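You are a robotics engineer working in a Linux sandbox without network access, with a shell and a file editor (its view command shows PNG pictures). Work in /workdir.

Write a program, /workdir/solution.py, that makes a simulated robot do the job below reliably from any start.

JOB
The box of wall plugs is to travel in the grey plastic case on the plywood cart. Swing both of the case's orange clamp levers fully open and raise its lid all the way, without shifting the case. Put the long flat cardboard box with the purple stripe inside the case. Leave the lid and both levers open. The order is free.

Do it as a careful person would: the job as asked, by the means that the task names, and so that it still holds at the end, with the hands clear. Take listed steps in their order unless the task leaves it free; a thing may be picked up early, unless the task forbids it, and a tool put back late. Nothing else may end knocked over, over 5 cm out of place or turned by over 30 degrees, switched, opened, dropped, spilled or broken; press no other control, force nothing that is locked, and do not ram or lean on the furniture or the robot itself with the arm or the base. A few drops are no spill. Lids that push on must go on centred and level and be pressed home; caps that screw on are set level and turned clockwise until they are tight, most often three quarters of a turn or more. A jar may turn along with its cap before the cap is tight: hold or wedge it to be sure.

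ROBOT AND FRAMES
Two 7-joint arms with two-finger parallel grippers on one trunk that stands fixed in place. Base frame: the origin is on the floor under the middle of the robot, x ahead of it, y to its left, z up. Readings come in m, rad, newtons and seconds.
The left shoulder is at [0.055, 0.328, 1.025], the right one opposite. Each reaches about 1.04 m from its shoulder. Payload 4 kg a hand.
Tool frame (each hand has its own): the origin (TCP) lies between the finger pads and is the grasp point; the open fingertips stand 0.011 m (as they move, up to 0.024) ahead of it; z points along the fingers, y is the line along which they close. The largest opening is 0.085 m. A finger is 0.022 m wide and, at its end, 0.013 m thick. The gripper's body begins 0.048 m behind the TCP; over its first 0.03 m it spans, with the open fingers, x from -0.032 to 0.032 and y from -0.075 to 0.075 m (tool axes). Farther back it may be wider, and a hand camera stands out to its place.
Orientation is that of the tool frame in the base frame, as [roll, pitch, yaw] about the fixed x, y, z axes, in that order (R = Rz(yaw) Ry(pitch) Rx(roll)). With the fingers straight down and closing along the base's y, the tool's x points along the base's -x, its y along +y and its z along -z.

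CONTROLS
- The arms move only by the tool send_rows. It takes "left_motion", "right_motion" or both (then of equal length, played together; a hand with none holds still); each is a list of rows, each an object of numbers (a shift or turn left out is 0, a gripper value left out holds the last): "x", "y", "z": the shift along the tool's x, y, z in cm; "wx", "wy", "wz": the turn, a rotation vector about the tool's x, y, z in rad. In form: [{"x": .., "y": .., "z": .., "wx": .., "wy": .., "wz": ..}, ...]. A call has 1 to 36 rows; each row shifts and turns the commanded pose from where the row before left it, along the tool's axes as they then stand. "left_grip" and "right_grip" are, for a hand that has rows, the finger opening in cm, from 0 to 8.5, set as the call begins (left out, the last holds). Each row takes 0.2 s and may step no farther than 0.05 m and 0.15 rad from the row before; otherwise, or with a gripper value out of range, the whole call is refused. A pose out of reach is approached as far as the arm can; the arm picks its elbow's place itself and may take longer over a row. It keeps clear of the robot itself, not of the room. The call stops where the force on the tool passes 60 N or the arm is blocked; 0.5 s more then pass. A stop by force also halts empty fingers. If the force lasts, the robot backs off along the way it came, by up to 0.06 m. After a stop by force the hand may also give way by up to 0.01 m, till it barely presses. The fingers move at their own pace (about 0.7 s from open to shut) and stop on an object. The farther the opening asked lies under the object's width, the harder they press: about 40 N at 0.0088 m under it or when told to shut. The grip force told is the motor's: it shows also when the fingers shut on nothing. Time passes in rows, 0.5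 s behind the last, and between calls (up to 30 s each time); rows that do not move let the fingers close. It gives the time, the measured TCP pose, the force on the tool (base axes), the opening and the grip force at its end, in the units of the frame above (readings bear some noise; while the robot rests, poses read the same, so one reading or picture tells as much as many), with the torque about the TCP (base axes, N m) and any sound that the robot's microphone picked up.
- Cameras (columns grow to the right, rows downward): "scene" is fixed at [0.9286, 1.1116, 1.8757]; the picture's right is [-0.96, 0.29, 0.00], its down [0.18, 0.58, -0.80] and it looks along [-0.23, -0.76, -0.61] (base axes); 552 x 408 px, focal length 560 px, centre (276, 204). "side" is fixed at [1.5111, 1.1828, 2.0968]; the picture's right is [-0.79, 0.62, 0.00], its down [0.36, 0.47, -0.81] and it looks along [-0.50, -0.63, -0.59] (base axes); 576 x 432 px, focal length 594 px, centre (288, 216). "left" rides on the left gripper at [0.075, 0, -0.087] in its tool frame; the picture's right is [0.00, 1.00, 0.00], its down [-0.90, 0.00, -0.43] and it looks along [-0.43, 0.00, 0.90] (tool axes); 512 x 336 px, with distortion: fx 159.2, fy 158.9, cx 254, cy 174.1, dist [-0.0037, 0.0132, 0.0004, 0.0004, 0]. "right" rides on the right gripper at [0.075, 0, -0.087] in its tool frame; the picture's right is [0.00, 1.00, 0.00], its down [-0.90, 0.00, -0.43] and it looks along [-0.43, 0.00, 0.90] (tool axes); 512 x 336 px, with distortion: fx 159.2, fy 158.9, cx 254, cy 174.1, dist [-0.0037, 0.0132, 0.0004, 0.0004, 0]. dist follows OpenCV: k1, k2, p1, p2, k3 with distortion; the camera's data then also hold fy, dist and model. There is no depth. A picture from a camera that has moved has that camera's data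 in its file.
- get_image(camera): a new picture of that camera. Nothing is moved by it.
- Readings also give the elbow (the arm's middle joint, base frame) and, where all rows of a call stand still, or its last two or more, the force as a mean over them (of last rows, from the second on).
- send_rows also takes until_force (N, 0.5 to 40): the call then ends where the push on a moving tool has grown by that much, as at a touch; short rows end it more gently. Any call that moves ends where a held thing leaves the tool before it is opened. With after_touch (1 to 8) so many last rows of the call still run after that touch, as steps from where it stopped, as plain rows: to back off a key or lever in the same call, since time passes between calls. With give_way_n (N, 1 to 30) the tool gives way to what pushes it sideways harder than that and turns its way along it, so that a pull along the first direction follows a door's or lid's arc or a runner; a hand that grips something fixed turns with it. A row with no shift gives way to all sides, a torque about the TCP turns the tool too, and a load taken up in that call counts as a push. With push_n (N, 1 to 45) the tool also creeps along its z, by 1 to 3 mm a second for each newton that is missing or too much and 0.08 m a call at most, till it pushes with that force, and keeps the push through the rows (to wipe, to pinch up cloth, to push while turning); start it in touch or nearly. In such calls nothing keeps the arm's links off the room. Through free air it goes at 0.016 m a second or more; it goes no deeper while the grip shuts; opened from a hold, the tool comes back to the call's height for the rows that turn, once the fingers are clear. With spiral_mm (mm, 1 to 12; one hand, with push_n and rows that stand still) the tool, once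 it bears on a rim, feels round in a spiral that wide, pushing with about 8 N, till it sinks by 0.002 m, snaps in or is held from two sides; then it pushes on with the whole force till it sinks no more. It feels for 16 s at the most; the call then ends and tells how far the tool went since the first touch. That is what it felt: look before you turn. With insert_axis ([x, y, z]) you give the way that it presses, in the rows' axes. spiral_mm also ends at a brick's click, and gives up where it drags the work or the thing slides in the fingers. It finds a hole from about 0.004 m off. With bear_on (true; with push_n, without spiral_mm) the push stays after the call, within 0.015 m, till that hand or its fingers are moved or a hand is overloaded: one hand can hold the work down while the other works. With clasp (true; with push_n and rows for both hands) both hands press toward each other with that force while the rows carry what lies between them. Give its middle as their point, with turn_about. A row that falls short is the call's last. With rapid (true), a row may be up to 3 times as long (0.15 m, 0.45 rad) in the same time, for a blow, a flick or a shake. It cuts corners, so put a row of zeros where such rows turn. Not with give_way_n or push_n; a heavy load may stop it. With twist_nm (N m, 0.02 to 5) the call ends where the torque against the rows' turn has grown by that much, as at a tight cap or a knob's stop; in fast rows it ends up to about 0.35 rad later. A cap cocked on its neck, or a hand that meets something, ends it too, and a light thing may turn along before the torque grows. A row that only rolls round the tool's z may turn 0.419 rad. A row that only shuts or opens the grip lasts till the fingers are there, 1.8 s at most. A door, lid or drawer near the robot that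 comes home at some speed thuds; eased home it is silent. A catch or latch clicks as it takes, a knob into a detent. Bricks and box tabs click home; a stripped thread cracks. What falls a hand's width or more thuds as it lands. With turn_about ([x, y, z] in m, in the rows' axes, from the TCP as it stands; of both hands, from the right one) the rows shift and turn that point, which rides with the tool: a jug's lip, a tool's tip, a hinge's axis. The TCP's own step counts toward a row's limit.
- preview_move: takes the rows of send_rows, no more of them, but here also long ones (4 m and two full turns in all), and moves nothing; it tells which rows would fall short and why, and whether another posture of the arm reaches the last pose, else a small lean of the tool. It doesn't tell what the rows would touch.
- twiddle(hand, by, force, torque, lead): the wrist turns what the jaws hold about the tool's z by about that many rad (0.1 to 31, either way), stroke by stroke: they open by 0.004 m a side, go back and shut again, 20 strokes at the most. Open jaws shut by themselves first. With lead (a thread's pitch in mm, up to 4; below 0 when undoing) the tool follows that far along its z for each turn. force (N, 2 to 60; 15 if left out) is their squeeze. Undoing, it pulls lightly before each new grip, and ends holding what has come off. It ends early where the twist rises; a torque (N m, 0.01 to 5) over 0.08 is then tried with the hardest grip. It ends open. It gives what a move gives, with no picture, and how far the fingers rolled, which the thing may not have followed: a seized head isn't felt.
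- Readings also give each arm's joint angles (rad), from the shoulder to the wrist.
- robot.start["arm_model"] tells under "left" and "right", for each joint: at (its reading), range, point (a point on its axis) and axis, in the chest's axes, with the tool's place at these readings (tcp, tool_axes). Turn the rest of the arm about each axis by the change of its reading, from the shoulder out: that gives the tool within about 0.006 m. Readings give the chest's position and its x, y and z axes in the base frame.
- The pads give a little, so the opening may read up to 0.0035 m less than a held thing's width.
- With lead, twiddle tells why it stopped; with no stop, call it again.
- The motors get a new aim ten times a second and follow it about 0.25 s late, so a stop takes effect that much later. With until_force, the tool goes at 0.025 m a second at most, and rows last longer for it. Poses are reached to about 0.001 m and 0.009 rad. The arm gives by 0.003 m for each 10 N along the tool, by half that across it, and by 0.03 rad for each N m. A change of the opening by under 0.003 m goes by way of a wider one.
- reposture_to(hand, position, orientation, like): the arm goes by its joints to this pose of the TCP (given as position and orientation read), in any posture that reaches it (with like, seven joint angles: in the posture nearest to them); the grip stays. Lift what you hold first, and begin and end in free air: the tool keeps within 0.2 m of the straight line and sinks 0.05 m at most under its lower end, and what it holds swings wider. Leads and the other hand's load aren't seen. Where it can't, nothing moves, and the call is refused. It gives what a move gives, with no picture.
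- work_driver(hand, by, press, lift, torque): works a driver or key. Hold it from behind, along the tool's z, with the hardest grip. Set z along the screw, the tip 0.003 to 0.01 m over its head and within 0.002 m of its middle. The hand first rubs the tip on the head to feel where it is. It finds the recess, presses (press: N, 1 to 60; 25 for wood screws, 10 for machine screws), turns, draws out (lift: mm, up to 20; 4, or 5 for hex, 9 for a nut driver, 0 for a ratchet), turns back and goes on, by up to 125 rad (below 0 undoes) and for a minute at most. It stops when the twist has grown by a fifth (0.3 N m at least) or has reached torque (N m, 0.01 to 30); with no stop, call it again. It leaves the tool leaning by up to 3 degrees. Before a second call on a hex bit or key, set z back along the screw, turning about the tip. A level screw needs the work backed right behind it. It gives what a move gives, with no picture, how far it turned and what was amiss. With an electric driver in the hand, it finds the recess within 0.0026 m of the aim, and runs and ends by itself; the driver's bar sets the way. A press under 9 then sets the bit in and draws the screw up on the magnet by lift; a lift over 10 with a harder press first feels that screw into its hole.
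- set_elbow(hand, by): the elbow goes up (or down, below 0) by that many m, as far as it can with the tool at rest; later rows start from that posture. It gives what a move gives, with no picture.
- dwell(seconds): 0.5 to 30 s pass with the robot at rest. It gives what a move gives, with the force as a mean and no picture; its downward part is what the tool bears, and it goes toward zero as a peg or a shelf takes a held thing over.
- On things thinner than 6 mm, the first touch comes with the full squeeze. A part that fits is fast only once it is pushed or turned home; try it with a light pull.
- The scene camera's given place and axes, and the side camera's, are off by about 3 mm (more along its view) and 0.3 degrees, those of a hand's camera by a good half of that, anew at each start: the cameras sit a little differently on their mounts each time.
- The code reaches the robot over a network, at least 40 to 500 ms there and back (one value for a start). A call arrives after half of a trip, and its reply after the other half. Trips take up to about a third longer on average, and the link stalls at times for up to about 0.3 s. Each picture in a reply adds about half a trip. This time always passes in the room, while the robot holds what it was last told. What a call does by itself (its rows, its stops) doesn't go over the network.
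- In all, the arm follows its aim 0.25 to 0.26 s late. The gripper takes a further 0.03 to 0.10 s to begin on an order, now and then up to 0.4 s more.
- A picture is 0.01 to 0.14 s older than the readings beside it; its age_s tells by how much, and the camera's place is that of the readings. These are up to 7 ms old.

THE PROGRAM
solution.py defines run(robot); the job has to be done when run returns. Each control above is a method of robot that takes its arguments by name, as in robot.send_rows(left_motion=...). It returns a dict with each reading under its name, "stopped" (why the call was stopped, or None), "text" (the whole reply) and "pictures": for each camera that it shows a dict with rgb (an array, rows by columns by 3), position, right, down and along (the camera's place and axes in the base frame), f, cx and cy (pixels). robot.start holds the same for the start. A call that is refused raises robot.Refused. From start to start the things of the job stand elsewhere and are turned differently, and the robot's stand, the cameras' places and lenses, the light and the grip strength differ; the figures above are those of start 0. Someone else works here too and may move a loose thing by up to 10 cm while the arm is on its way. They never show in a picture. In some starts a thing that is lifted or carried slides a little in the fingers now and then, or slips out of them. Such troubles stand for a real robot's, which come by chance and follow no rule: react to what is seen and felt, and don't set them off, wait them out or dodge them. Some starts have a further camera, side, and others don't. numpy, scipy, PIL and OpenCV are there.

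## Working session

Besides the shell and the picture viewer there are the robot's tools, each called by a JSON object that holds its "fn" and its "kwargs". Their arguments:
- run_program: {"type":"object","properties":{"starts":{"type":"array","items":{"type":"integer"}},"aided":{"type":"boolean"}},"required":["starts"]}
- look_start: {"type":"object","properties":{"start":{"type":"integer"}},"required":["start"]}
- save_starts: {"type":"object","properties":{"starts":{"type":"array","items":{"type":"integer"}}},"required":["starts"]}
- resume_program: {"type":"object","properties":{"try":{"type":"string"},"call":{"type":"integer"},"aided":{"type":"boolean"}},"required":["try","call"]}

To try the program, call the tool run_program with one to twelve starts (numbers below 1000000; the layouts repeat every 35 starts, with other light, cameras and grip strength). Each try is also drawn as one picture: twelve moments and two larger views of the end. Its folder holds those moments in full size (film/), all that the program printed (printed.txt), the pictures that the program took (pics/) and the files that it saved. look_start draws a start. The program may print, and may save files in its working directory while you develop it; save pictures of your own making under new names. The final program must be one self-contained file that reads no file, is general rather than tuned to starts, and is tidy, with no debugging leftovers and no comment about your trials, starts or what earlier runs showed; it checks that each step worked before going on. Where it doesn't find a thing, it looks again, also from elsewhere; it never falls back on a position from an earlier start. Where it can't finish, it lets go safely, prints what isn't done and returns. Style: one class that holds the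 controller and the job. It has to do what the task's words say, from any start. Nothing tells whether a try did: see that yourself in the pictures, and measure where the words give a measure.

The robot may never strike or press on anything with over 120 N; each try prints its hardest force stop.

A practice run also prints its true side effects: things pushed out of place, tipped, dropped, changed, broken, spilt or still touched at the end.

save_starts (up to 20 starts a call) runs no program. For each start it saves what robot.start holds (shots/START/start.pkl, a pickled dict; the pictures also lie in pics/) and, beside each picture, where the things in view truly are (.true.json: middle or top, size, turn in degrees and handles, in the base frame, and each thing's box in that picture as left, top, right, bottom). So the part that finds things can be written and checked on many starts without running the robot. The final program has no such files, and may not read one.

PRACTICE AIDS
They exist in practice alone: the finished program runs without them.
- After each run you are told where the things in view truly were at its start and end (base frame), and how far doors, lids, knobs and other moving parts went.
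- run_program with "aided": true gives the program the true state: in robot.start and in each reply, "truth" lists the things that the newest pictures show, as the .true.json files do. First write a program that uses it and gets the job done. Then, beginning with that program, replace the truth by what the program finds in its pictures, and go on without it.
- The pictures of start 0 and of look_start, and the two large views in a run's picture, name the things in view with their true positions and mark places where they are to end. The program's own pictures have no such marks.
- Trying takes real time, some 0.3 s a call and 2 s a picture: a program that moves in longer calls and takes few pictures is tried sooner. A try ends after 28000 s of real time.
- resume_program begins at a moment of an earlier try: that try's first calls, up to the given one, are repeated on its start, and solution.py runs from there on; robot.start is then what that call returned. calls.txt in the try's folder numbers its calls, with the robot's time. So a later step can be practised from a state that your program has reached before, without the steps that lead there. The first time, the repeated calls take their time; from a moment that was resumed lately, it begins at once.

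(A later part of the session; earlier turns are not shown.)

{"fn": "run_program", "kwargs": {"starts": [0,22,32,1], "aided": true}}

```text
start 0: the program ran to its end; ended at 80 s after 23 calls; force stops 0; side effects: none; picture: runs/013_start0/film.png
truly, at the start (base frame, m): wiring case first catch middle [0.773, 0.098, 0.959], turned to 0.0 degrees (shut 0.0, open 80.0); wiring case second catch middle [0.623, -0.057, 0.959], turned to 0.0 degrees (shut 0.0, open 80.0); wiring case lid middle [0.796, -0.075, 0.978], turned to -0.0 degrees (shut 0.0, open 105.0); wall plug box middle [0.896, 0.372, 1.026], turned 175.0 degrees; cover cap bag middle [0.559, 0.345, 0.974]; hinge pack middle [0.546, 0.338, 0.921], turned -139.0 degrees; fittings carton middle [0.59, 0.286, 0.929], turned -139.0 degrees; lid middle [0.694, 0.281, 1.08], turned -135.0 degrees; shelf pin bag middle [0.578, 0.189, 0.901]; hand wipe tub middle [0.694, 0.281, 0.982], turned -135.0 degrees; spirit level middle [0.612, 0.619, 0.914], turned -132.0 degrees; wall plug middle [0.707, 0.509, 0.885], turned -85.0 degrees
truly, at the end (base frame, m): wiring case first catch middle [0.755, 0.113, 0.939], turned to 80.0 degrees (shut 0.0, open 80.0); wiring case second catch middle [0.606, -0.043, 0.939], turned to 80.0 degrees (shut 0.0, open 80.0); wiring case lid middle [0.919, -0.193, 1.106], turned to 105.0 degrees (shut 0.0, open 105.0); wall plug box middle [0.896, 0.372, 1.026], turned 175.0 degrees; wiring case top [0.797, -0.077, 0.885], turned -134.0 degrees; cover cap bag middle [0.559, 0.345, 0.974]; hinge pack middle [0.546, 0.338, 0.921], turned -139.0 degrees; fittings carton middle [0.59, 0.286, 0.929], turned -139.0 degrees; lid middle [0.694,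 0.281, 1.08], turned -135.0 degrees; shelf pin bag middle [0.578, 0.189, 0.901]; hand wipe tub middle [0.694, 0.281, 0.982], turned -135.0 degrees; spirit level middle [0.612, 0.619, 0.914], turned -132.0 degrees; wall plug middle [0.707, 0.509, 0.885], turned -85.0 degrees
truly, parts that move: wiring case first catch turns from 0 (shut) to 80 (open) degrees: 0 at the start, 0 to 80 on the way, 80 at the end; wiring case second catch turns from 0 (shut) to 80 (open) degrees: 0 at the start, 0 to 80 on the way, 80 at the end; wiring case lid turns from 0 (shut) to 105 (open) degrees: -0 at the start, -0 to 105 on the way, 105 at the end; cart front first drawer slides from 0 (shut) to 400 (open) mm: 0 at the start, 0 to 0 on the way, 0 at the end; sander battery release key turns from 0 (shut) to 12 (open) degrees: -0 at the start, -0 to -0 on the way, -0 at the end
0.   0.4] g0 q [-0.3  0.8  0.   0.9  0.5  1.5  0.9] el [ 2 -6  1] sp65 [0.0, 79.9, -0.0] [0.623, -0.057] [0.896, 0.372, 1.026]
lever 0 -1.482897223972879 77
   37.8 r go<swing_lever 21 at [114 112 324] F [ 0.5  0.5 -0.4] g0 q [-0.   0.6  0.2  0.7  0.5  1.5 -0.2] el [  3 -27  -2] sp42 [0.0, 79.9, -0.0] [0.623, -0.057] [0.896, 0.372, 1.026]
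   42.5 r go<swing_lever 20 at [138 -97 145] F [0.9 0.2 0.1] g0 q [-0.2  1.1  0.4  0.5  0.3  1.1 -1.3] el [ 12 -34  -4] sp20 [0.0, 79.9, -0.0] [0.623, -0.057] [0.896, 0.372, 1.026]
   44.4 r swing_lever<run 5 at [138 -97 132] F [ 0.   0.  -0.1] g0 q [-0.2  1.1  0.4  0.6  0.3  1.1 -1.3] el [ 15 -35  -4] sp24 [0.1, 79.9, -0.0] [0.623, -0.057] [0.896, 0.372, 1.026] stopped in row 5 (right hand): the force on the tool changed by as much as was asked; the 
offset -0.00012477052051207416
   46.8 r swing_lever<run 9 at [171 -98 118] F [0.  0.1 1.3] g0 q [-0.2  1.   0.4  0.7  0.4  1.  -1.3] el [ 19 -41  -8] sp41 [44.4, 80.0, -0.0] [0.623, -0.057] [0.896, 0.372, 1.026]
   48.3 r swing_lever<run 5 at [ 149 -101  134] F [-0.4 -0.2  0.9] g0 q [-0.2  1.1  0.4  0.6  0.3  1.1 -1.3] el [ 15 -37  -6] sp24 [44.4, 80.0, -0.0] [0.623, -0.057] [0.896, 0.372, 1.026]
   51.5 r swing_lever<run 13 at [179 -95  96] F [-0.3 -0.4 -0.3] g0 q [-0.2  1.   0.4  0.8  0.4  0.9 -1.3] el [ 22 -53 -11] sp53 [79.9, 80.0, -0.0] [0.623, -0.057] [0.896, 0.372, 1.026] heard: click
   53.0 r swing_lever<run 3 at [172 -97 116] F [-0.1 -0.1 -0.1] g0 q [-0.2  1.   0.4  0.7  0.3  0.9 -1.3] el [ 18 -46 -10] sp43 [79.9, 80.0, -0.0] [0.623, -0.057] [0.896, 0.372, 1.026]
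   63.7 r go<raise_lid 30 at [140  37 119] F [0.2 1.1 0.5] g75 q [-0.9  0.9 -0.2  1.  -0.7  1.2  0.1] el [-17  17   1] sp80 [79.9, 80.0, -0.0] [0.623, -0.057] [0.896, 0.372, 1.026]
   65.1 r raise_lid<run 4 at [120  36 118] F [-0.2  0.2 -0.3] g75 q [-0.9  0.9 -0.2  1.  -0.7  1.2  0.1] el [-16  17   0] sp80 [79.9, 80.0, -0.0] [0.623, -0.057] [0.896, 0.372, 1.026]
   72.3 r raise_lid<run 33 at [-207   40  409] F [ 3.5 -0.2  0.8] g75 q [-0.1  0.7  0.1  0.7 -0.6  0.6 -0.8] el [  2 -12   2] sp45 [80.0, 80.0, 105.0] [0.623, -0.06] [0.896, 0.372, 1.026]
   74.5 r raise_lid<run 8 at [-209   40  449] F [-0.4  0.  -0.6] g75 q [-0.1  0.7  0.2  0.5 -0.5  0.7 -0.9] el [  3 -16  -2] sp21 [80.0, 80.0, 105.0] [0.623, -0.06] [0.896, 0.372, 1.026]
   80.5 r rest<run 24 at [ 28 389 451] F [ 0.1 -0.   0.1] g75 q [ 0.  -0.2  0.   1.4  0.   1.1 -0. ] el [-4  3  1] sp167 [80.0, 80.0, 105.0] [0.623, -0.06] [0.896, 0.372, 1.026]

start 22: the program crashed; ended at 92 s after 24 calls; force stops 0; side effects: case elec lid is still touched; case elec lid was not taken as far as it goes; picture: runs/013_start22/film.png
truly, at the start (base frame, m): wiring case first catch middle [0.819, -0.185, 0.959], turned to 0.0 degrees (shut 0.0, open 80.0); wiring case second catch middle [0.966, -0.027, 0.959], turned to 0.0 degrees (shut 0.0, open 80.0); wiring case lid middle [0.792, -0.013, 0.978], turned to -0.0 degrees (shut 0.0, open 105.0); wall plug box middle [0.86, 0.407, 1.026], turned 175.0 degrees; cover cap bag middle [0.524, 0.38, 0.974]; hinge pack middle [0.511, 0.373, 0.921], turned -139.0 degrees; fittings carton middle [0.555, 0.322, 0.929], turned -139.0 degrees; lid middle [0.659, 0.317, 1.08], turned -135.0 degrees; shelf pin bag middle [0.543, 0.224, 0.901]; hand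 wipe tub middle [0.659, 0.317, 0.982], turned -135.0 degrees; spirit level middle [0.576, 0.654, 0.914], turned -132.0 degrees; wall plug middle [0.672, 0.544, 0.885], turned -85.0 degrees
truly, at the end (base frame, m): wiring case first catch middle [0.833, -0.199, 0.939], turned to 80.0 degrees (shut 0.0, open 80.0); wiring case second catch middle [0.963, -0.025, 0.959], turned to 0.0 degrees (shut 0.0, open 80.0); wiring case lid middle [0.789, -0.011, 0.978], turned to -0.0 degrees (shut 0.0, open 105.0); wall plug box middle [0.86, 0.407, 1.026], turned 175.0 degrees; sander battery middle [1.045, -0.124, 1.023], turned -123.0 degrees; orbital sander middle [1.056, -0.108, 0.939], turned -123.0 degrees; sander battery release key middle [1.079, -0.072, 1.023], turned to -0.0 degrees (shut 0.0, open 12.0); sander switch middle [1.003, -0.176, 0.985], slid to 0.0 (shut 0.0, open 0.014); wiring case middle [0.789, -0.01, 0.922], turned 47.0 degrees; cover cap bag middle [0.524, 0.38, 0.974]; cup hinge middle [1.114, 0.093, 0.89], turned 65.0 degrees; drill driver chuck middle [1.032, 0.169, 0.918], turned to -0.0 degrees (shut 0.0, open 360.0); drill bit middle [1.199, -0.164, 0.953], turned 130.0 degrees; hinge pack middle [0.511, 0.373, 0.921], turned -139.0 degrees; drill bit middle [1.199, -0.207, 0.945], turned 126.0 degrees; drill bit middle [1.219, -0.179, 0.953], turned 109.0 degrees
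truly, parts that move: wiring case first catch turns from 0 (shut) to 80 (open) degrees: 0 at the start, 0 to 80 on the way, 80 at the end; wiring case second catch turns from 0 (shut) to 80 (open) degrees: 0 at the start, 0 to 0.1 on the way, 0 at the end; wiring case lid turns from 0 (shut) to 105 (open) degrees: -0 at the start, -0 to -0 on the way, -0 at the end; sander switch slides from 0 (shut) to 14 (open) mm: 0 at the start, 0 to 0 on the way, 0 at the end; sander battery release key turns from 0 (shut) to 12 (open) degrees: -0 at the start, -0 to -0 on the way, -0 at the end; drill driver chuck turns from 0 (shut) to 360 (open) degrees: -0 at the start, -0 to -0 on the way, -0 at the end; drill driver trigger slides from 0 (shut) to 8 (open) mm: -0 at the start, -0 to -0 on the way, -0 at the end
.3 -0.3] g0 q [-0.2  1.2  0.4  0.3 -0.5  0.7  0.5] el [  7 -28  -5] sp6 [79.9, -0.0, -0.0] [0.966, -0.027] [0.86, 0.407, 1.026]
   54.2 r swing_lever<run 5 at [147  97 133] F [ 0.2 -0.1  0.2] g0 q [-0.2  1.2  0.4  0.4 -0.5  0.7  0.5] el [ 12 -26  -4] sp8 [79.9, -0.0, -0.0] [0.966, -0.027] [0.86, 0.407, 1.026]
   56.4 r swing_lever<run 8 at [162  95 109] F [0.1 0.1 0.5] g0 q [-0.2  1.2  0.4  0.4 -0.5  0.6  0.5] el [ 13 -28  -4] sp7 [79.9, -0.0, -0.0] [0.966, -0.027] [0.86, 0.407, 1.026]
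   58.1 r swing_lever<run 2 at [160  95 123] F [-0.  -0.7  0. ] g0 q [-0.2  1.2  0.4  0.3 -0.5  0.7  0.5] el [ 10 -27  -2] sp6 [79.9, -0.0, -0.0] [0.966, -0.027] [0.86, 0.407, 1.026]
   69.2 r go<raise_lid 29 at [146 -27 117] F [ 0.7 -0.   0.1] g76 q [ 0.3  1.2  0.9  0.7  0.1  0.9 -0. ] el [  5 -91 -44] sp36 [79.9, -0.0, -0.0] [0.966, -0.027] [0.86, 0.407, 1.026]
   70.8 r raise_lid<run 5 at [126 -28 116] F [-0.4 -0.3  0.4] g76 q [ 0.3  1.2  0.9  0.8  0.1  0.8 -0. ] el [   9 -104  -51] sp52 [79.9, -0.0, -0.0] [0.966, -0.027] [0.86, 0.407, 1.026]
   78.0 r raise_lid<run 33 at [-239  -48  385] F [-0.4  0.7  0.1] g76 q [ 0.1  0.5  1.   1.2 -0.   0.7 -0.1] el [ 70 -87 -27] sp123 [80.0, 0.0, -0.0] [0.963, -0.025] [0.86, 0.407, 1.026]
   80.1 r raise_lid<run 8 at [-238  -48  427] F [ 0.1 -0.1  0.8] g76 q [ 0.   0.5  1.   1.  -0.1  0.8 -0. ] el [ 62 -77 -21] sp93 [80.0, 0.0, -0.0] [0.963, -0.025] [0.86, 0.407, 1.026]
   88.6 r go<swing_lever 24 at [156  95 124] F [-0.2 -0.6  0.6] g0 q [-0.3  1.2  0.3  0.5 -0.6  0.6  0.5] el [  8 -24  -4] sp14 [80.0, 0.0, -0.0] [0.963, -0.025] [0.86, 0.407, 1.026]
   91.5 r swing_lever<run 12 at [169  92 105] F [-3.2  3.2  9. ] g0 q [-0.3  1.2  0.3  0.4 -0.5  0.6  0.5] el [  9 -25  -1] sp12 [80.0, 0.0, -0.0] [0.963, -0.025] [0.86, 0.407, 1.026]
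Traceback (most recent call last):
  File "solution.py", line 598, in run
    for k in later: job.swing_lever(k,77)
                    ~~~~~~~~~~~~~~~^^^^^^
  File "solution.py", line 529, in swing_lever
    self.move(hand, [*push, push[-1]], step=0.005)
    ~~~~~~~~~^^^^^^^^^^^^^^^^^^^^^^^^^^^^^^^^^^^^^
  File "solution.py", line 452, in move
    raise RuntimeError(f'the {hand} hand fell short: {self.readings["stopped"] or "out of reach"}')
RuntimeError: the right hand fell short: out of reach

start 32: the program crashed; ended at 51 s after 15 calls; force stops 0; side effects: case elec catch1 is still touched; case elec lid was not taken as far as it goes; picture: runs/013_start32/film.png
truly, at the start (base frame, m): wiring case first catch middle [0.961, -0.154, 0.959], turned to 0.0 degrees (shut 0.0, open 80.0); wiring case second catch middle [0.828, 0.016, 0.959], turned to 0.0 degrees (shut 0.0, open 80.0); wiring case lid middle [0.786, -0.153, 0.978], turned to -0.0 degrees (shut 0.0, open 105.0); wall plug box middle [0.931, 0.407, 1.026], turned 175.0 degrees; cover cap bag middle [0.595, 0.38, 0.974]; hinge pack middle [0.581, 0.373, 0.921], turned -139.0 degrees; fittings carton middle [0.626, 0.322, 0.929], turned -139.0 degrees; shelf pin bag middle [0.613, 0.224, 0.901]; lid middle [0.73, 0.317, 1.08], turned -135.0 degrees; hand wipe tub middle [0.73, 0.317, 0.982], turned -135.0 degrees
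truly, at the end (base frame, m): wiring case first catch middle [0.963, -0.152, 0.959], turned to 7.9 degrees (shut 0.0, open 80.0); wiring case second catch middle [0.847, 0.031, 0.939], turned to 80.0 degrees (shut 0.0, open 80.0); wiring case lid middle [0.786, -0.153, 0.978], turned to -0.0 degrees (shut 0.0, open 105.0); wall plug box middle [0.931, 0.407, 1.026], turned 175.0 degrees; sander switch middle [1.074, -0.176, 0.985], slid to 0.0 (shut 0.0, open 0.014); sander battery middle [1.116, -0.124, 1.023], turned -123.0 degrees; orbital sander middle [1.127, -0.108, 0.939], turned -123.0 degrees; sander battery release key middle [1.15, -0.072, 1.023], turned to -0.0 degrees (shut 0.0, open 12.0); wiring case middle [0.786, -0.153, 0.922], turned 128.0 degrees; cover cap bag middle [0.595, 0.38, 0.974]; drill bit middle [1.249, -0.191, 0.945], turned 131.0 degrees; drill bit middle [1.269, -0.164, 0.953], turned 130.0 degrees; hinge pack middle [0.581, 0.373, 0.921], turned -139.0 degrees; drill bit middle [1.27, -0.207, 0.945], turned 126.0 degrees; cup hinge middle [1.184, 0.093, 0.89], turned 65.0 degrees; drill bit middle [1.29, -0.179, 0.953], turned 109.0 degrees
truly, parts that move: wiring case first catch turns from 0 (shut) to 80 (open) degrees: 0 at the start, 0 to 7.9 on the way, 7.9 at the end; wiring case second catch turns from 0 (shut) to 80 (open) degrees: 0 at the start, 0 to 80 on the way, 80 at the end; wiring case lid turns from 0 (shut) to 105 (open) degrees: -0 at the start, -0 to -0 on the way, -0 at the end; sander battery release key turns from 0 (shut) to 12 (open) degrees: -0 at the start, -0 to -0 on the way, -0 at the end; drill driver chuck turns from 0 (shut) to 360 (open) degrees: -0 at the start, -0 to -0 on the way, -0 at the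 end; sander switch slides from 0 (shut) to 14 (open) mm: 0 at the start, 0 to 0 on the way, 0 at the end
9194506396
   25.0 r swing_lever<run 9 at [165 104 119] F [ 1.5 -1.3  2.2] g0 q [-0.4  1.   0.1  0.7 -0.2  0.8 -0.1] el [  4 -12   3] sp34 [0.0, 38.2, -0.0] [0.828, 0.016] [0.931, 0.407, 1.026]
   26.6 r swing_lever<run 5 at [148 104 136] F [-0.2  0.4 -0.6] g0 q [-0.4  0.9  0.1  0.7 -0.1  0.8 -0.1] el [ 9 -9 -1] sp42 [0.0, 38.1, -0.0] [0.828, 0.016] [0.931, 0.407, 1.026]
   29.7 r swing_lever<run 13 at [174 106  96] F [-0.5 -0.3 -0.2] g0 q [-0.4  1.   0.1  0.6 -0.1  0.8 -0.1] el [  5 -11  -1] sp30 [0.0, 79.9, -0.0] [0.828, 0.016] [0.931, 0.407, 1.026] heard: click
   30.9 r swing_lever<run 3 at [170 105 116] F [-0.6  0.1  0.8] g0 q [-0.4  1.   0.1  0.6 -0.1  0.8 -0.1] el [  5 -10   3] sp28 [0.0, 79.9, -0.0] [0.828, 0.016] [0.931, 0.407, 1.026]
lever 0 -3.9315036221031705 77
   42.4 r go<swing_lever 28 at [132 -98 145] F [-0.  -0.4  0.5] g0 q [-0.2  1.   0.   0.6 -0.1  0.7  0. ] el [-1 -4  1] sp24 [0.0, 79.9, -0.0] [0.828, 0.016] [0.931, 0.407, 1.026]
   44.2 r swing_lever<run 5 at [131 -99 131] F [ 0.1 -0.2  1.2] g0 q [-0.2  1.   0.   0.6 -0.1  0.6  0. ] el [ 2 -4  0] sp28 [0.0, 79.9, -0.0] [0.828, 0.016] [0.931, 0.407, 1.026] stopped in row 5 (right hand): the force on the tool changed by as much as was asked; the 
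offset -0.0006225834046793555
   46.6 r swing_lever<run 9 at [163 -98 118] F [-0.1 -0.7 -1.1] g0 q [-0.2  1.2 -0.   0.3 -0.1  0.8  0. ] el [ 1 -4  3] sp2 [-0.0, 79.9, -0.0] [0.828, 0.016] [0.931, 0.407, 1.026]
   48.2 r swing_lever<run 5 at [ 146 -101  135] F [ 0.1 -0.6 -0.3] g0 q [-0.2  1.1  0.   0.4 -0.1  0.8  0. ] el [-1 -3  2] sp11 [-0.0, 79.9, -0.0] [0.828, 0.016] [0.931, 0.407, 1.026]
   51.1 r swing_lever<run 12 at [170 -97 107] F [ 0.3 -3.9  8.4] g0 q [-0.2  1.2 -0.   0.3 -0.1  0.8  0. ] el [-2 -7  2] sp1 [7.9, 80.0, -0.0] [0.828, 0.016] [0.931, 0.407, 1.026]
Traceback (most recent call last):
  File "solution.py", line 595, in run
    job.swing_lever(k,goal)
    ~~~~~~~~~~~~~~~^^^^^^^^
  File "solution.py", line 529, in swing_lever
    self.move(hand, [*push, push[-1]], step=0.005)
    ~~~~~~~~~^^^^^^^^^^^^^^^^^^^^^^^^^^^^^^^^^^^^^
  File "solution.py", line 452, in move
    raise RuntimeError(f'the {hand} hand fell short: {self.readings["stopped"] or "out of reach"}')
RuntimeError: the right hand fell short: out of reach

start 1: the program ran to its end; ended at 92 s after 23 calls; force stops 0; side effects: none; picture: runs/013_start1/film.png
truly, at the start (base frame, m): wiring case first catch middle [0.508, -0.14, 0.959], turned to 0.0 degrees (shut 0.0, open 80.0); wiring case second catch middle [0.685, -0.263, 0.959], turned to 0.0 degrees (shut 0.0, open 80.0); wiring case lid middle [0.675, -0.089, 0.978], turned to -0.0 degrees (shut 0.0, open 105.0); wall plug box middle [0.86, 0.407, 1.026], turned 175.0 degrees; cover cap bag middle [0.524, 0.38, 0.974]; hinge pack middle [0.511, 0.373, 0.921], turned -139.0 degrees; fittings carton middle [0.555, 0.322, 0.929], turned -139.0 degrees; lid middle [0.659, 0.317, 1.08], turned -135.0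 degrees; shelf pin bag middle [0.543, 0.224, 0.901]; hand wipe tub middle [0.659, 0.317, 0.982], turned -135.0 degrees; wiring case middle [0.675, -0.088, 0.922], turned -35.0 degrees; spirit level middle [0.576, 0.654, 0.914], turned -132.0 degrees
truly, at the end (base frame, m): wiring case first catch middle [0.494, -0.156, 0.939], turned to 80.0 degrees (shut 0.0, open 80.0); wiring case second catch middle [0.671, -0.281, 0.939], turned to 80.0 degrees (shut 0.0, open 80.0); wiring case lid middle [0.773, 0.051, 1.106], turned to 105.0 degrees (shut 0.0, open 105.0); wall plug box middle [0.86, 0.407, 1.026], turned 175.0 degrees; wiring case top [0.676, -0.087, 0.885], turned -35.0 degrees; cover cap bag middle [0.524, 0.38, 0.974]; hinge pack middle [0.511, 0.373, 0.921], turned -139.0 degrees; fittings carton middle [0.555, 0.322, 0.929], turned -139.0 degrees; lid middle [0.659, 0.317, 1.08], turned -135.0 degrees; shelf pin bag middle [0.543, 0.224, 0.901]; hand wipe tub middle [0.659, 0.317, 0.982], turned -135.0 degrees; spirit level middle [0.576, 0.654, 0.914], turned -132.0 degrees
truly, parts that move: wiring case first catch turns from 0 (shut) to 80 (open) degrees: 0 at the start, 0 to 80 on the way, 80 at the end; wiring case second catch turns from 0 (shut) to 80 (open) degrees: 0 at the start, 0 to 80 on the way, 80 at the end; wiring case lid turns from 0 (shut) to 105 (open) degrees: -0 at the start, -0 to 105 on the way, 105 at the end; sander switch slides from 0 (shut) to 14 (open) mm: 0 at the start, 0 to 0 on the way, 0 at the end
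11  116] F [-0.9 -0.8 -0.3] g0 q [-0.3  0.4  0.1  1.6 -0.1  1.2 -0.5] el [  7 -18  -1] sp163 [80.0, 0.0, -0.0] [0.685, -0.263] [0.86, 0.407, 1.026]
lever 1 -0.30978413282415695 77
   47.9 r go<swing_lever 27 at [138 102 146] F [-0.4  0.4  0.2] g0 q [-0.3  0.9  0.1  0.7 -0.5  1.7 -1.1] el [ 3 -8  2] sp35 [80.0, 0.0, -0.0] [0.685, -0.263] [0.86, 0.407, 1.026]
   49.8 r swing_lever<run 5 at [138 101 134] F [0.  0.1 1.6] g0 q [-0.3  0.9  0.1  0.7 -0.5  1.7 -1.1] el [ 3 -8  2] sp40 [80.0, 0.0, -0.0] [0.685, -0.263] [0.86, 0.407, 1.026] stopped in row 5 (right hand): the force on the tool changed by as much as was asked; the 
offset -7.191475310763806e-05
   52.4 r swing_lever<run 9 at [172 101 121] F [ 1.5 -2.3  3.1] g0 q [-0.3  0.8  0.1  0.9 -0.5  1.5 -1.1] el [  7 -11  -1] sp69 [80.0, 39.4, -0.0] [0.685, -0.263] [0.86, 0.407, 1.026]
   54.1 r swing_lever<run 5 at [149 103 135] F [ 0.4 -0.9  0.1] g0 q [-0.3  0.9  0.1  0.8 -0.5  1.6 -1.1] el [ 3 -9  1] sp46 [80.0, 39.3, -0.0] [0.685, -0.263] [0.86, 0.407, 1.026]
   57.6 r swing_lever<run 14 at [181  99  98] F [-0.1  0.4  0.8] g0 q [-0.3  0.8  0.1  1.  -0.6  1.5 -1. ] el [  2 -11   2] sp86 [80.0, 79.9, -0.0] [0.685, -0.263] [0.86, 0.407, 1.026] heard: click
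   59.0 r swing_lever<run 3 at [175 101 117] F [0.7 0.5 0.4] g0 q [-0.3  0.8  0.1  0.9 -0.5  1.5 -1.1] el [  2 -11   2] sp74 [80.0, 79.9, -0.0] [0.685, -0.263] [0.86, 0.407, 1.026]
   68.5 r go<raise_lid 23 at [247 -34 381] F [-0.7  0.3  0. ] g75 q [ 0.   0.1  0.   1.1  0.2  1.6 -0.2] el [ 0 -2  2] sp73 [80.0, 79.9, -0.0] [0.685, -0.263] [0.86, 0.407, 1.026]
   73.9 r go<raise_lid 23 at [134 -17 115] F [ 0.  -0.4  0.2] g75 q [ 0.1  0.4  0.1  1.9  1.   0.8 -0.2] el [  0 -13  -2] sp179 [80.0, 79.9, -0.0] [0.685, -0.263] [0.86, 0.407, 1.026]
   75.4 r raise_lid<run 4 at [115 -17 115] F [ 0.  -0.7  1.4] g75 q [ 0.1  0.4  0.1  1.8  1.   0.7 -0.1] el [ -1 -10   0] sp183 [80.0, 79.9, -0.0] [0.685, -0.263] [0.86, 0.407, 1.026]
   82.8 r raise_lid<run 33 at [-210  -20  408] F [ 4.6 -1.   2.8] g76 q [-0.4  0.6 -0.   0.8  0.7  0.6  0.6] el [ 0 -4  1] sp52 [80.0, 80.0, 105.0] [0.684, -0.262] [0.86, 0.407, 1.026]
   85.1 r raise_lid<run 8 at [-212  -21  448] F [-0.1  0.5 -0.1] g75 q [-0.4  0.7 -0.1  0.6  0.6  0.8  0.8] el [-3  7  3] sp26 [80.0, 80.0, 105.0] [0.684, -0.262] [0.86, 0.407, 1.026]
   91.5 r rest<run 24 at [299   1 451] F [ 0.7 -0.5 -0.5] g75 q [-0.1 -0.2 -0.1  1.4 -0.   1.1  0. ] el [  0 -11   1] sp168 [80.0, 80.0, 105.0] [0.684, -0.262] [0.86, 0.407, 1.026]
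```

```bash
cd /workdir; for d in $(ls -d runs/* | tail -4); do echo $d; cut -c1-230 $d/printed.txt | sed 's/\[0.[0-9]*, 0.[0-9]*, 1.026\]//'; done
```

```text
runs/013_start0
lever 1 -0.29791553230908246 77
    5.1 r go<swing_lever 3 at [123 481 369] F [-0.2  0.4 -0.5] g0 q [-1.2  0.3 -1.8  1.2  0.3  2.   2.7] el [ 34 122 -19] sp-29 [0.0, 0.0, -0.0] [0.623, -0.057] 
   10.8 r reposture<go<swing_lever 0 at [131 301 484] F [1.1 0.4 0.6] g0 q [-0.  -0.2 -0.   1.4  0.5  1.1  1. ] el [ 0 -4  1] sp168 [0.0, 0.0, -0.0] [0.623, -0.057] 
   17.4 r go<swing_lever 25 at [137 106 148] F [-0.8  0.2  1.1] g0 q [-0.2  0.9  0.   0.7  0.5  1.7  1. ] el [-2 -3  3] sp34 [0.0, 0.0, -0.0] [0.623, -0.057] 
   19.2 r swing_lever<run 5 at [137 106 134] F [-0.7  0.3  0.6] g0 q [-0.2  0.9  0.   0.7  0.5  1.7  1. ] el [-2 -3  3] sp40 [0.0, 0.0, -0.0] [0.623, -0.057]  stopped in row 5 (right hand): the force on the to
offset -0.00011299206875614587
   21.6 r swing_lever<run 9 at [171 106 120] F [ 2.  -0.2  2. ] g0 q [-0.2  0.8  0.   0.9  0.5  1.5  0.9] el [ 3 -6  0] sp62 [0.0, 41.7, -0.0] [0.623, -0.057] 
   23.4 r swing_lever<run 6 at [147 106 134] F [-0.1 -0.9 -0.1] g0 q [-0.2  0.9  0.   0.7  0.5  1.6  1. ] el [ 0 -3  5] sp44 [0.0, 41.6, -0.0] [0.623, -0.057] 
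   26.9 r swing_lever<run 15 at [179 107  98] F [-0.1 -0.6  0.1] g0 q [-0.3  0.8  0.   0.9  0.5  1.5  0.9] el [ 4 -7  1] sp73 [0.0, 79.9, -0.0] [0.623, -0.057]  heard: click
   28.1 r swing_lever<run 3 at [176 107 118] F [ 1.1 -0.   0.4] g0 q [-0.3  0.8  0.   0.9  0.5  1.5  0.9] el [ 2 -6  1] sp65 [0.0, 79.9, -0.0] [0.623, -0.057] 
lever 0 -1.482897223972879 77
   37.8 r go<swing_lever 21 at [114 112 324] F [ 0.5  0.5 -0.4] g0 q [-0.   0.6  0.2  0.7  0.5  1.5 -0.2] el [  3 -27  -2] sp42 [0.0, 79.9, -0.0] [0.623, -0.057] 
   42.5 r go<swing_lever 20 at [138 -97 145] F [0.9 0.2 0.1] g0 q [-0.2  1.1  0.4  0.5  0.3  1.1 -1.3] el [ 12 -34  -4] sp20 [0.0, 79.9, -0.0] [0.623, -0.057] 
   44.4 r swing_lever<run 5 at [138 -97 132] F [ 0.   0.  -0.1] g0 q [-0.2  1.1  0.4  0.6  0.3  1.1 -1.3] el [ 15 -35  -4] sp24 [0.1, 79.9, -0.0] [0.623, -0.057]  stopped in row 5 (right hand): the force on th
offset -0.00012477052051207416
   46.8 r swing_lever<run 9 at [171 -98 118] F [0.  0.1 1.3] g0 q [-0.2  1.   0.4  0.7  0.4  1.  -1.3] el [ 19 -41  -8] sp41 [44.4, 80.0, -0.0] [0.623, -0.057] 
   48.3 r swing_lever<run 5 at [ 149 -101  134] F [-0.4 -0.2  0.9] g0 q [-0.2  1.1  0.4  0.6  0.3  1.1 -1.3] el [ 15 -37  -6] sp24 [44.4, 80.0, -0.0] [0.623, -0.057] 
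   51.5 r swing_lever<run 13 at [179 -95  96] F [-0.3 -0.4 -0.3] g0 q [-0.2  1.   0.4  0.8  0.4  0.9 -1.3] el [ 22 -53 -11] sp53 [79.9, 80.0, -0.0] [0.623, -0.057]  heard: click
   53.0 r swing_lever<run 3 at [172 -97 116] F [-0.1 -0.1 -0.1] g0 q [-0.2  1.   0.4  0.7  0.3  0.9 -1.3] el [ 18 -46 -10] sp43 [79.9, 80.0, -0.0] [0.623, -0.057] 
   63.7 r go<raise_lid 30 at [140  37 119] F [0.2 1.1 0.5] g75 q [-0.9  0.9 -0.2  1.  -0.7  1.2  0.1] el [-17  17   1] sp80 [79.9, 80.0, -0.0] [0.623, -0.057] 
   65.1 r raise_lid<run 4 at [120  36 118] F [-0.2  0.2 -0.3] g75 q [-0.9  0.9 -0.2  1.  -0.7  1.2  0.1] el [-16  17   0] sp80 [79.9, 80.0, -0.0] [0.623, -0.057] 
   72.3 r raise_lid<run 33 at [-207   40  409] F [ 3.5 -0.2  0.8] g75 q [-0.1  0.7  0.1  0.7 -0.6  0.6 -0.8] el [  2 -12   2] sp45 [80.0, 80.0, 105.0] [0.623, -0.06] 
   74.5 r raise_lid<run 8 at [-209   40  449] F [-0.4  0.  -0.6] g75 q [-0.1  0.7  0.2  0.5 -0.5  0.7 -0.9] el [  3 -16  -2] sp21 [80.0, 80.0, 105.0] [0.623, -0.06] 
   80.5 r rest<run 24 at [ 28 389 451] F [ 0.1 -0.   0.1] g75 q [ 0.  -0.2  0.   1.4  0.   1.1 -0. ] el [-4  3  1] sp167 [80.0, 80.0, 105.0] [0.623, -0.06] 
runs/013_start1
lever 0 -0.5346134677593611 77
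    7.2 r go<swing_lever 3 at [302  -4 369] F [ 0.8  1.4 -1.1] g0 q [-0.1  0.4 -0.3  0.7  0.1  2.   3. ] el [-2 21  0] sp-29 [0.0, 0.0, -0.0] [0.685, -0.263] 
   18.4 r reposture<go<swing_lever 0 at [312  10 451] F [ 0.1 -0.3 -0.3] g0 q [-0.  -0.2 -0.1  1.4 -0.1  1.1 -0.5] el [-3 -5  2] sp167 [0.0, 0.0, -0.0] [0.685, -0.263] 
   25.1 r go<swing_lever 24 at [ 145 -111  142] F [-0.6  0.5  0.3] g0 q [-0.3  0.4  0.1  1.4 -0.1  1.3 -0.5] el [ 10 -17   1] sp139 [0.0, 0.0, -0.0] [0.685, -0.263] 
   26.9 r swing_lever<run 5 at [ 145 -110  131] F [ 0.6 -0.7  0.6] g0 q [-0.3  0.4  0.1  1.4 -0.1  1.3 -0.5] el [  9 -17  -1] sp146 [0.0, 0.0, -0.0] [0.685, -0.263]  stopped in row 5 (right hand): the force on 
offset 0.00042284576464779455
   29.5 r swing_lever<run 9 at [ 178 -108  121] F [ 1.5 -2.2  2.2] g0 q [-0.3  0.4  0.1  1.6 -0.1  1.2 -0.5] el [  6 -18  -2] sp158 [35.2, 0.0, -0.0] [0.685, -0.263] 
   31.4 r swing_lever<run 6 at [ 147 -109  132] F [-0.3  1.  -0.7] g0 q [-0.3  0.4  0.1  1.5 -0.1  1.3 -0.5] el [  8 -20  -2] sp146 [35.2, 0.0, -0.0] [0.685, -0.263] 
   35.4 r swing_lever<run 16 at [ 191 -109   93] F [ 0.3  0.2 -0.6] g0 q [-0.3  0.4  0.1  1.7 -0.1  1.1 -0.5] el [  9 -18   0] sp178 [80.0, 0.0, -0.0] [0.685, -0.263]  heard: click
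   36.7 r swing_lever<run 3 at [ 184 -111  116] F [-0.9 -0.8 -0.3] g0 q [-0.3  0.4  0.1  1.6 -0.1  1.2 -0.5] el [  7 -18  -1] sp163 [80.0, 0.0, -0.0] [0.685, -0.263] 
lever 1 -0.30978413282415695 77
   47.9 r go<swing_lever 27 at [138 102 146] F [-0.4  0.4  0.2] g0 q [-0.3  0.9  0.1  0.7 -0.5  1.7 -1.1] el [ 3 -8  2] sp35 [80.0, 0.0, -0.0] [0.685, -0.263] 
   49.8 r swing_lever<run 5 at [138 101 134] F [0.  0.1 1.6] g0 q [-0.3  0.9  0.1  0.7 -0.5  1.7 -1.1] el [ 3 -8  2] sp40 [80.0, 0.0, -0.0] [0.685, -0.263]  stopped in row 5 (right hand): the force on the tool 
offset -7.191475310763806e-05
   52.4 r swing_lever<run 9 at [172 101 121] F [ 1.5 -2.3  3.1] g0 q [-0.3  0.8  0.1  0.9 -0.5  1.5 -1.1] el [  7 -11  -1] sp69 [80.0, 39.4, -0.0] [0.685, -0.263] 
   54.1 r swing_lever<run 5 at [149 103 135] F [ 0.4 -0.9  0.1] g0 q [-0.3  0.9  0.1  0.8 -0.5  1.6 -1.1] el [ 3 -9  1] sp46 [80.0, 39.3, -0.0] [0.685, -0.263] 
   57.6 r swing_lever<run 14 at [181  99  98] F [-0.1  0.4  0.8] g0 q [-0.3  0.8  0.1  1.  -0.6  1.5 -1. ] el [  2 -11   2] sp86 [80.0, 79.9, -0.0] [0.685, -0.263]  heard: click
   59.0 r swing_lever<run 3 at [175 101 117] F [0.7 0.5 0.4] g0 q [-0.3  0.8  0.1  0.9 -0.5  1.5 -1.1] el [  2 -11   2] sp74 [80.0, 79.9, -0.0] [0.685, -0.263] 
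   68.5 r go<raise_lid 23 at [247 -34 381] F [-0.7  0.3  0. ] g75 q [ 0.   0.1  0.   1.1  0.2  1.6 -0.2] el [ 0 -2  2] sp73 [80.0, 79.9, -0.0] [0.685, -0.263] 
   73.9 r go<raise_lid 23 at [134 -17 115] F [ 0.  -0.4  0.2] g75 q [ 0.1  0.4  0.1  1.9  1.   0.8 -0.2] el [  0 -13  -2] sp179 [80.0, 79.9, -0.0] [0.685, -0.263] 
   75.4 r raise_lid<run 4 at [115 -17 115] F [ 0.  -0.7  1.4] g75 q [ 0.1  0.4  0.1  1.8  1.   0.7 -0.1] el [ -1 -10   0] sp183 [80.0, 79.9, -0.0] [0.685, -0.263] 
   82.8 r raise_lid<run 33 at [-210  -20  408] F [ 4.6 -1.   2.8] g76 q [-0.4  0.6 -0.   0.8  0.7  0.6  0.6] el [ 0 -4  1] sp52 [80.0, 80.0, 105.0] [0.684, -0.262] 
   85.1 r raise_lid<run 8 at [-212  -21  448] F [-0.1  0.5 -0.1] g75 q [-0.4  0.7 -0.1  0.6  0.6  0.8  0.8] el [-3  7  3] sp26 [80.0, 80.0, 105.0] [0.684, -0.262] 
   91.5 r rest<run 24 at [299   1 451] F [ 0.7 -0.5 -0.5] g75 q [-0.1 -0.2 -0.1  1.4 -0.   1.1  0. ] el [  0 -11   1] sp168 [80.0, 80.0, 105.0] [0.684, -0.262] 
runs/013_start22
lever 0 -0.18366853990641333 77
    5.8 r go<swing_lever 3 at [ -87 -521  371] F [ 0.2 -0.5 -0.4] g0 q [-2.  -0.4 -1.3  1.2 -0.5  2.1 -2.6] el [  57 -144  -31] sp-29 [0.0, 0.0, -0.0] [0.966, -0.027] 
   17.5 r reposture<go<swing_lever 0 at [  97 -544  488] F [ 0.8 -0.5  0.1] g0 q [-0.  -0.2 -0.   1.4 -0.5  1.1  1.2] el [-1 -4 -1] sp164 [0.0, 0.0, -0.0] [0.966, -0.027] 
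   24.5 r go<swing_lever 27 at [ 133 -114  148] F [-0.1 -0.2 -0.2] g0 q [-0.3  0.9  0.1  0.8 -0.6  1.2  1.2] el [  5 -14   2] sp45 [0.0, 0.0, -0.0] [0.966, -0.027] 
   26.3 r swing_lever<run 5 at [ 134 -114  133] F [0.4 0.1 2.2] g0 q [-0.3  0.9  0.1  0.8 -0.7  1.1  1.3] el [ 10 -18   3] sp50 [0.1, 0.0, -0.0] [0.966, -0.027]  stopped in row 5 (right hand): the force on the 
offset -9.347040004836771e-05
   28.7 r swing_lever<run 9 at [ 168 -114  118] F [2.2 2.  2.6] g0 q [-0.3  0.9  0.1  0.7 -0.6  1.1  1.2] el [  5 -17   1] sp42 [42.3, 0.0, -0.0] [0.966, -0.027] 
   30.3 r swing_lever<run 5 at [ 150 -113  135] F [ 0.4 -0.6 -0.3] g0 q [-0.3  0.9  0.1  0.7 -0.6  1.1  1.2] el [  7 -14  -1] sp42 [41.6, 0.0, -0.0] [0.966, -0.027] 
   33.5 r swing_lever<run 13 at [ 176 -114   95] F [0.4 0.8 1. ] g0 q [-0.3  1.   0.1  0.8 -0.6  1.1  1.2] el [  7 -14   1] sp45 [79.9, 0.0, -0.0] [0.966, -0.027]  heard: click
   34.6 r swing_lever<run 3 at [ 171 -114  116] F [-0.6 -0.3 -0.7] g0 q [-0.3  0.9  0.1  0.7 -0.6  1.1  1.2] el [  6 -13   1] sp41 [79.9, 0.0, -0.0] [0.966, -0.027] 
lever 1 -9.067629399221333 55
   48.1 r go<swing_lever 26 at [133  92 146] F [-0.2  0.4 -1.5] g0 q [-0.2  1.1  0.4  0.5 -0.5  0.7  0.5] el [ 13 -31  -9] sp15 [79.9, 0.0, -0.0] [0.966, -0.027] 
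   50.0 r swing_lever<run 5 at [134  93 131] F [0.2 0.6 0.2] g0 q [-0.2  1.1  0.4  0.5 -0.5  0.6  0.6] el [ 14 -34  -5] sp18 [79.9, 0.1, -0.0] [0.966, -0.027]  stopped in row 5 (right hand): the force on the to
offset -0.0006286035520470801
   52.4 r swing_lever<run 9 at [164  94 116] F [ 0.6  0.3 -0.3] g0 q [-0.2  1.2  0.4  0.3 -0.5  0.7  0.5] el [  7 -28  -5] sp6 [79.9, -0.0, -0.0] [0.966, -0.027] 
   54.2 r swing_lever<run 5 at [147  97 133] F [ 0.2 -0.1  0.2] g0 q [-0.2  1.2  0.4  0.4 -0.5  0.7  0.5] el [ 12 -26  -4] sp8 [79.9, -0.0, -0.0] [0.966, -0.027] 
   56.4 r swing_lever<run 8 at [162  95 109] F [0.1 0.1 0.5] g0 q [-0.2  1.2  0.4  0.4 -0.5  0.6  0.5] el [ 13 -28  -4] sp7 [79.9, -0.0, -0.0] [0.966, -0.027] 
   58.1 r swing_lever<run 2 at [160  95 123] F [-0.  -0.7  0. ] g0 q [-0.2  1.2  0.4  0.3 -0.5  0.7  0.5] el [ 10 -27  -2] sp6 [79.9, -0.0, -0.0] [0.966, -0.027] 
   69.2 r go<raise_lid 29 at [146 -27 117] F [ 0.7 -0.   0.1] g76 q [ 0.3  1.2  0.9  0.7  0.1  0.9 -0. ] el [  5 -91 -44] sp36 [79.9, -0.0, -0.0] [0.966, -0.027] 
   70.8 r raise_lid<run 5 at [126 -28 116] F [-0.4 -0.3  0.4] g76 q [ 0.3  1.2  0.9  0.8  0.1  0.8 -0. ] el [   9 -104  -51] sp52 [79.9, -0.0, -0.0] [0.966, -0.027] 
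   78.0 r raise_lid<run 33 at [-239  -48  385] F [-0.4  0.7  0.1] g76 q [ 0.1  0.5  1.   1.2 -0.   0.7 -0.1] el [ 70 -87 -27] sp123 [80.0, 0.0, -0.0] [0.963, -0.025] 
   80.1 r raise_lid<run 8 at [-238  -48  427] F [ 0.1 -0.1  0.8] g76 q [ 0.   0.5  1.   1.  -0.1  0.8 -0. ] el [ 62 -77 -21] sp93 [80.0, 0.0, -0.0] [0.963, -0.025] 
   88.6 r go<swing_lever 24 at [156  95 124] F [-0.2 -0.6  0.6] g0 q [-0.3  1.2  0.3  0.5 -0.6  0.6  0.5] el [  8 -24  -4] sp14 [80.0, 0.0, -0.0] [0.963, -0.025] 
   91.5 r swing_lever<run 12 at [169  92 105] F [-3.2  3.2  9. ] g0 q [-0.3  1.2  0.3  0.4 -0.5  0.6  0.5] el [  9 -25  -1] sp12 [80.0, 0.0, -0.0] [0.963, -0.025] 
Traceback (most recent call last):
  File "solution.py", line 598, in run
    for k in later: job.swing_lever(k,77)
                    ~~~~~~~~~~~~~~~^^^^^^
  File "solution.py", line 529, in swing_lever
    self.move(hand, [*push, push[-1]], step=0.005)
    ~~~~~~~~~^^^^^^^^^^^^^^^^^^^^^^^^^^^^^^^^^^^^^
  File "solution.py", line 452, in move
    raise RuntimeError(f'the {hand} hand fell short: {self.readings["stopped"] or "out of reach"}')
RuntimeError: the right hand fell short: out of reach
runs/013_start32
lever 1 -0.30244513251029603 77
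    5.8 r go<swing_lever 3 at [-438  111  370] F [ 0.5 -0.3  0.6] g0 q [-2.  -0.4 -1.3  1.2 -0.5  2.  -2.6] el [  55 -144  -38] sp-29 [0.0, 0.0, -0.0] [0.828, 0.016] 
   13.6 r reposture<go<swing_lever 0 at [-343   17  452] F [-0.1  0.3 -0.1] g0 q [-0.  -0.2 -0.   1.4 -0.   1.1 -0.1] el [ 0 -4  0] sp168 [0.0, 0.0, -0.0] [0.828, 0.016] 
   20.8 r go<swing_lever 28 at [132 104 147] F [ 0.1 -0.2  0.2] g0 q [-0.4  0.9  0.1  0.8 -0.2  0.7 -0.1] el [  8 -13   1] sp52 [0.0, 0.0, -0.0] [0.828, 0.016] 
   22.6 r swing_lever<run 5 at [132 106 133] F [-0.4  0.   1.7] g0 q [-0.4  0.9  0.1  0.8 -0.2  0.7 -0.1] el [  4 -13   0] sp58 [0.0, 0.5, -0.0] [0.828, 0.016]  stopped in row 5 (right hand): the force on the 
offset -0.00017208189194506396
   25.0 r swing_lever<run 9 at [165 104 119] F [ 1.5 -1.3  2.2] g0 q [-0.4  1.   0.1  0.7 -0.2  0.8 -0.1] el [  4 -12   3] sp34 [0.0, 38.2, -0.0] [0.828, 0.016] 
   26.6 r swing_lever<run 5 at [148 104 136] F [-0.2  0.4 -0.6] g0 q [-0.4  0.9  0.1  0.7 -0.1  0.8 -0.1] el [ 9 -9 -1] sp42 [0.0, 38.1, -0.0] [0.828, 0.016] 
   29.7 r swing_lever<run 13 at [174 106  96] F [-0.5 -0.3 -0.2] g0 q [-0.4  1.   0.1  0.6 -0.1  0.8 -0.1] el [  5 -11  -1] sp30 [0.0, 79.9, -0.0] [0.828, 0.016]  heard: click
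   30.9 r swing_lever<run 3 at [170 105 116] F [-0.6  0.1  0.8] g0 q [-0.4  1.   0.1  0.6 -0.1  0.8 -0.1] el [  5 -10   3] sp28 [0.0, 79.9, -0.0] [0.828, 0.016] 
lever 0 -3.9315036221031705 77
   42.4 r go<swing_lever 28 at [132 -98 145] F [-0.  -0.4  0.5] g0 q [-0.2  1.   0.   0.6 -0.1  0.7  0. ] el [-1 -4  1] sp24 [0.0, 79.9, -0.0] [0.828, 0.016] 
   44.2 r swing_lever<run 5 at [131 -99 131] F [ 0.1 -0.2  1.2] g0 q [-0.2  1.   0.   0.6 -0.1  0.6  0. ] el [ 2 -4  0] sp28 [0.0, 79.9, -0.0] [0.828, 0.016]  stopped in row 5 (right hand): the force on the to
offset -0.0006225834046793555
   46.6 r swing_lever<run 9 at [163 -98 118] F [-0.1 -0.7 -1.1] g0 q [-0.2  1.2 -0.   0.3 -0.1  0.8  0. ] el [ 1 -4  3] sp2 [-0.0, 79.9, -0.0] [0.828, 0.016] 
   48.2 r swing_lever<run 5 at [ 146 -101  135] F [ 0.1 -0.6 -0.3] g0 q [-0.2  1.1  0.   0.4 -0.1  0.8  0. ] el [-1 -3  2] sp11 [-0.0, 79.9, -0.0] [0.828, 0.016] 
   51.1 r swing_lever<run 12 at [170 -97 107] F [ 0.3 -3.9  8.4] g0 q [-0.2  1.2 -0.   0.3 -0.1  0.8  0. ] el [-2 -7  2] sp1 [7.9, 80.0, -0.0] [0.828, 0.016] 
Traceback (most recent call last):
  File "solution.py", line 595, in run
    job.swing_lever(k,goal)
    ~~~~~~~~~~~~~~~^^^^^^^^
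  File "solution.py", line 529, in swing_lever
    self.move(hand, [*push, push[-1]], step=0.005)
    ~~~~~~~~~^^^^^^^^^^^^^^^^^^^^^^^^^^^^^^^^^^^^^
  File "solution.py", line 452, in move
    raise RuntimeError(f'the {hand} hand fell short: {self.readings["stopped"] or "out of reach"}')
RuntimeError: the right hand fell short: out of reach
```

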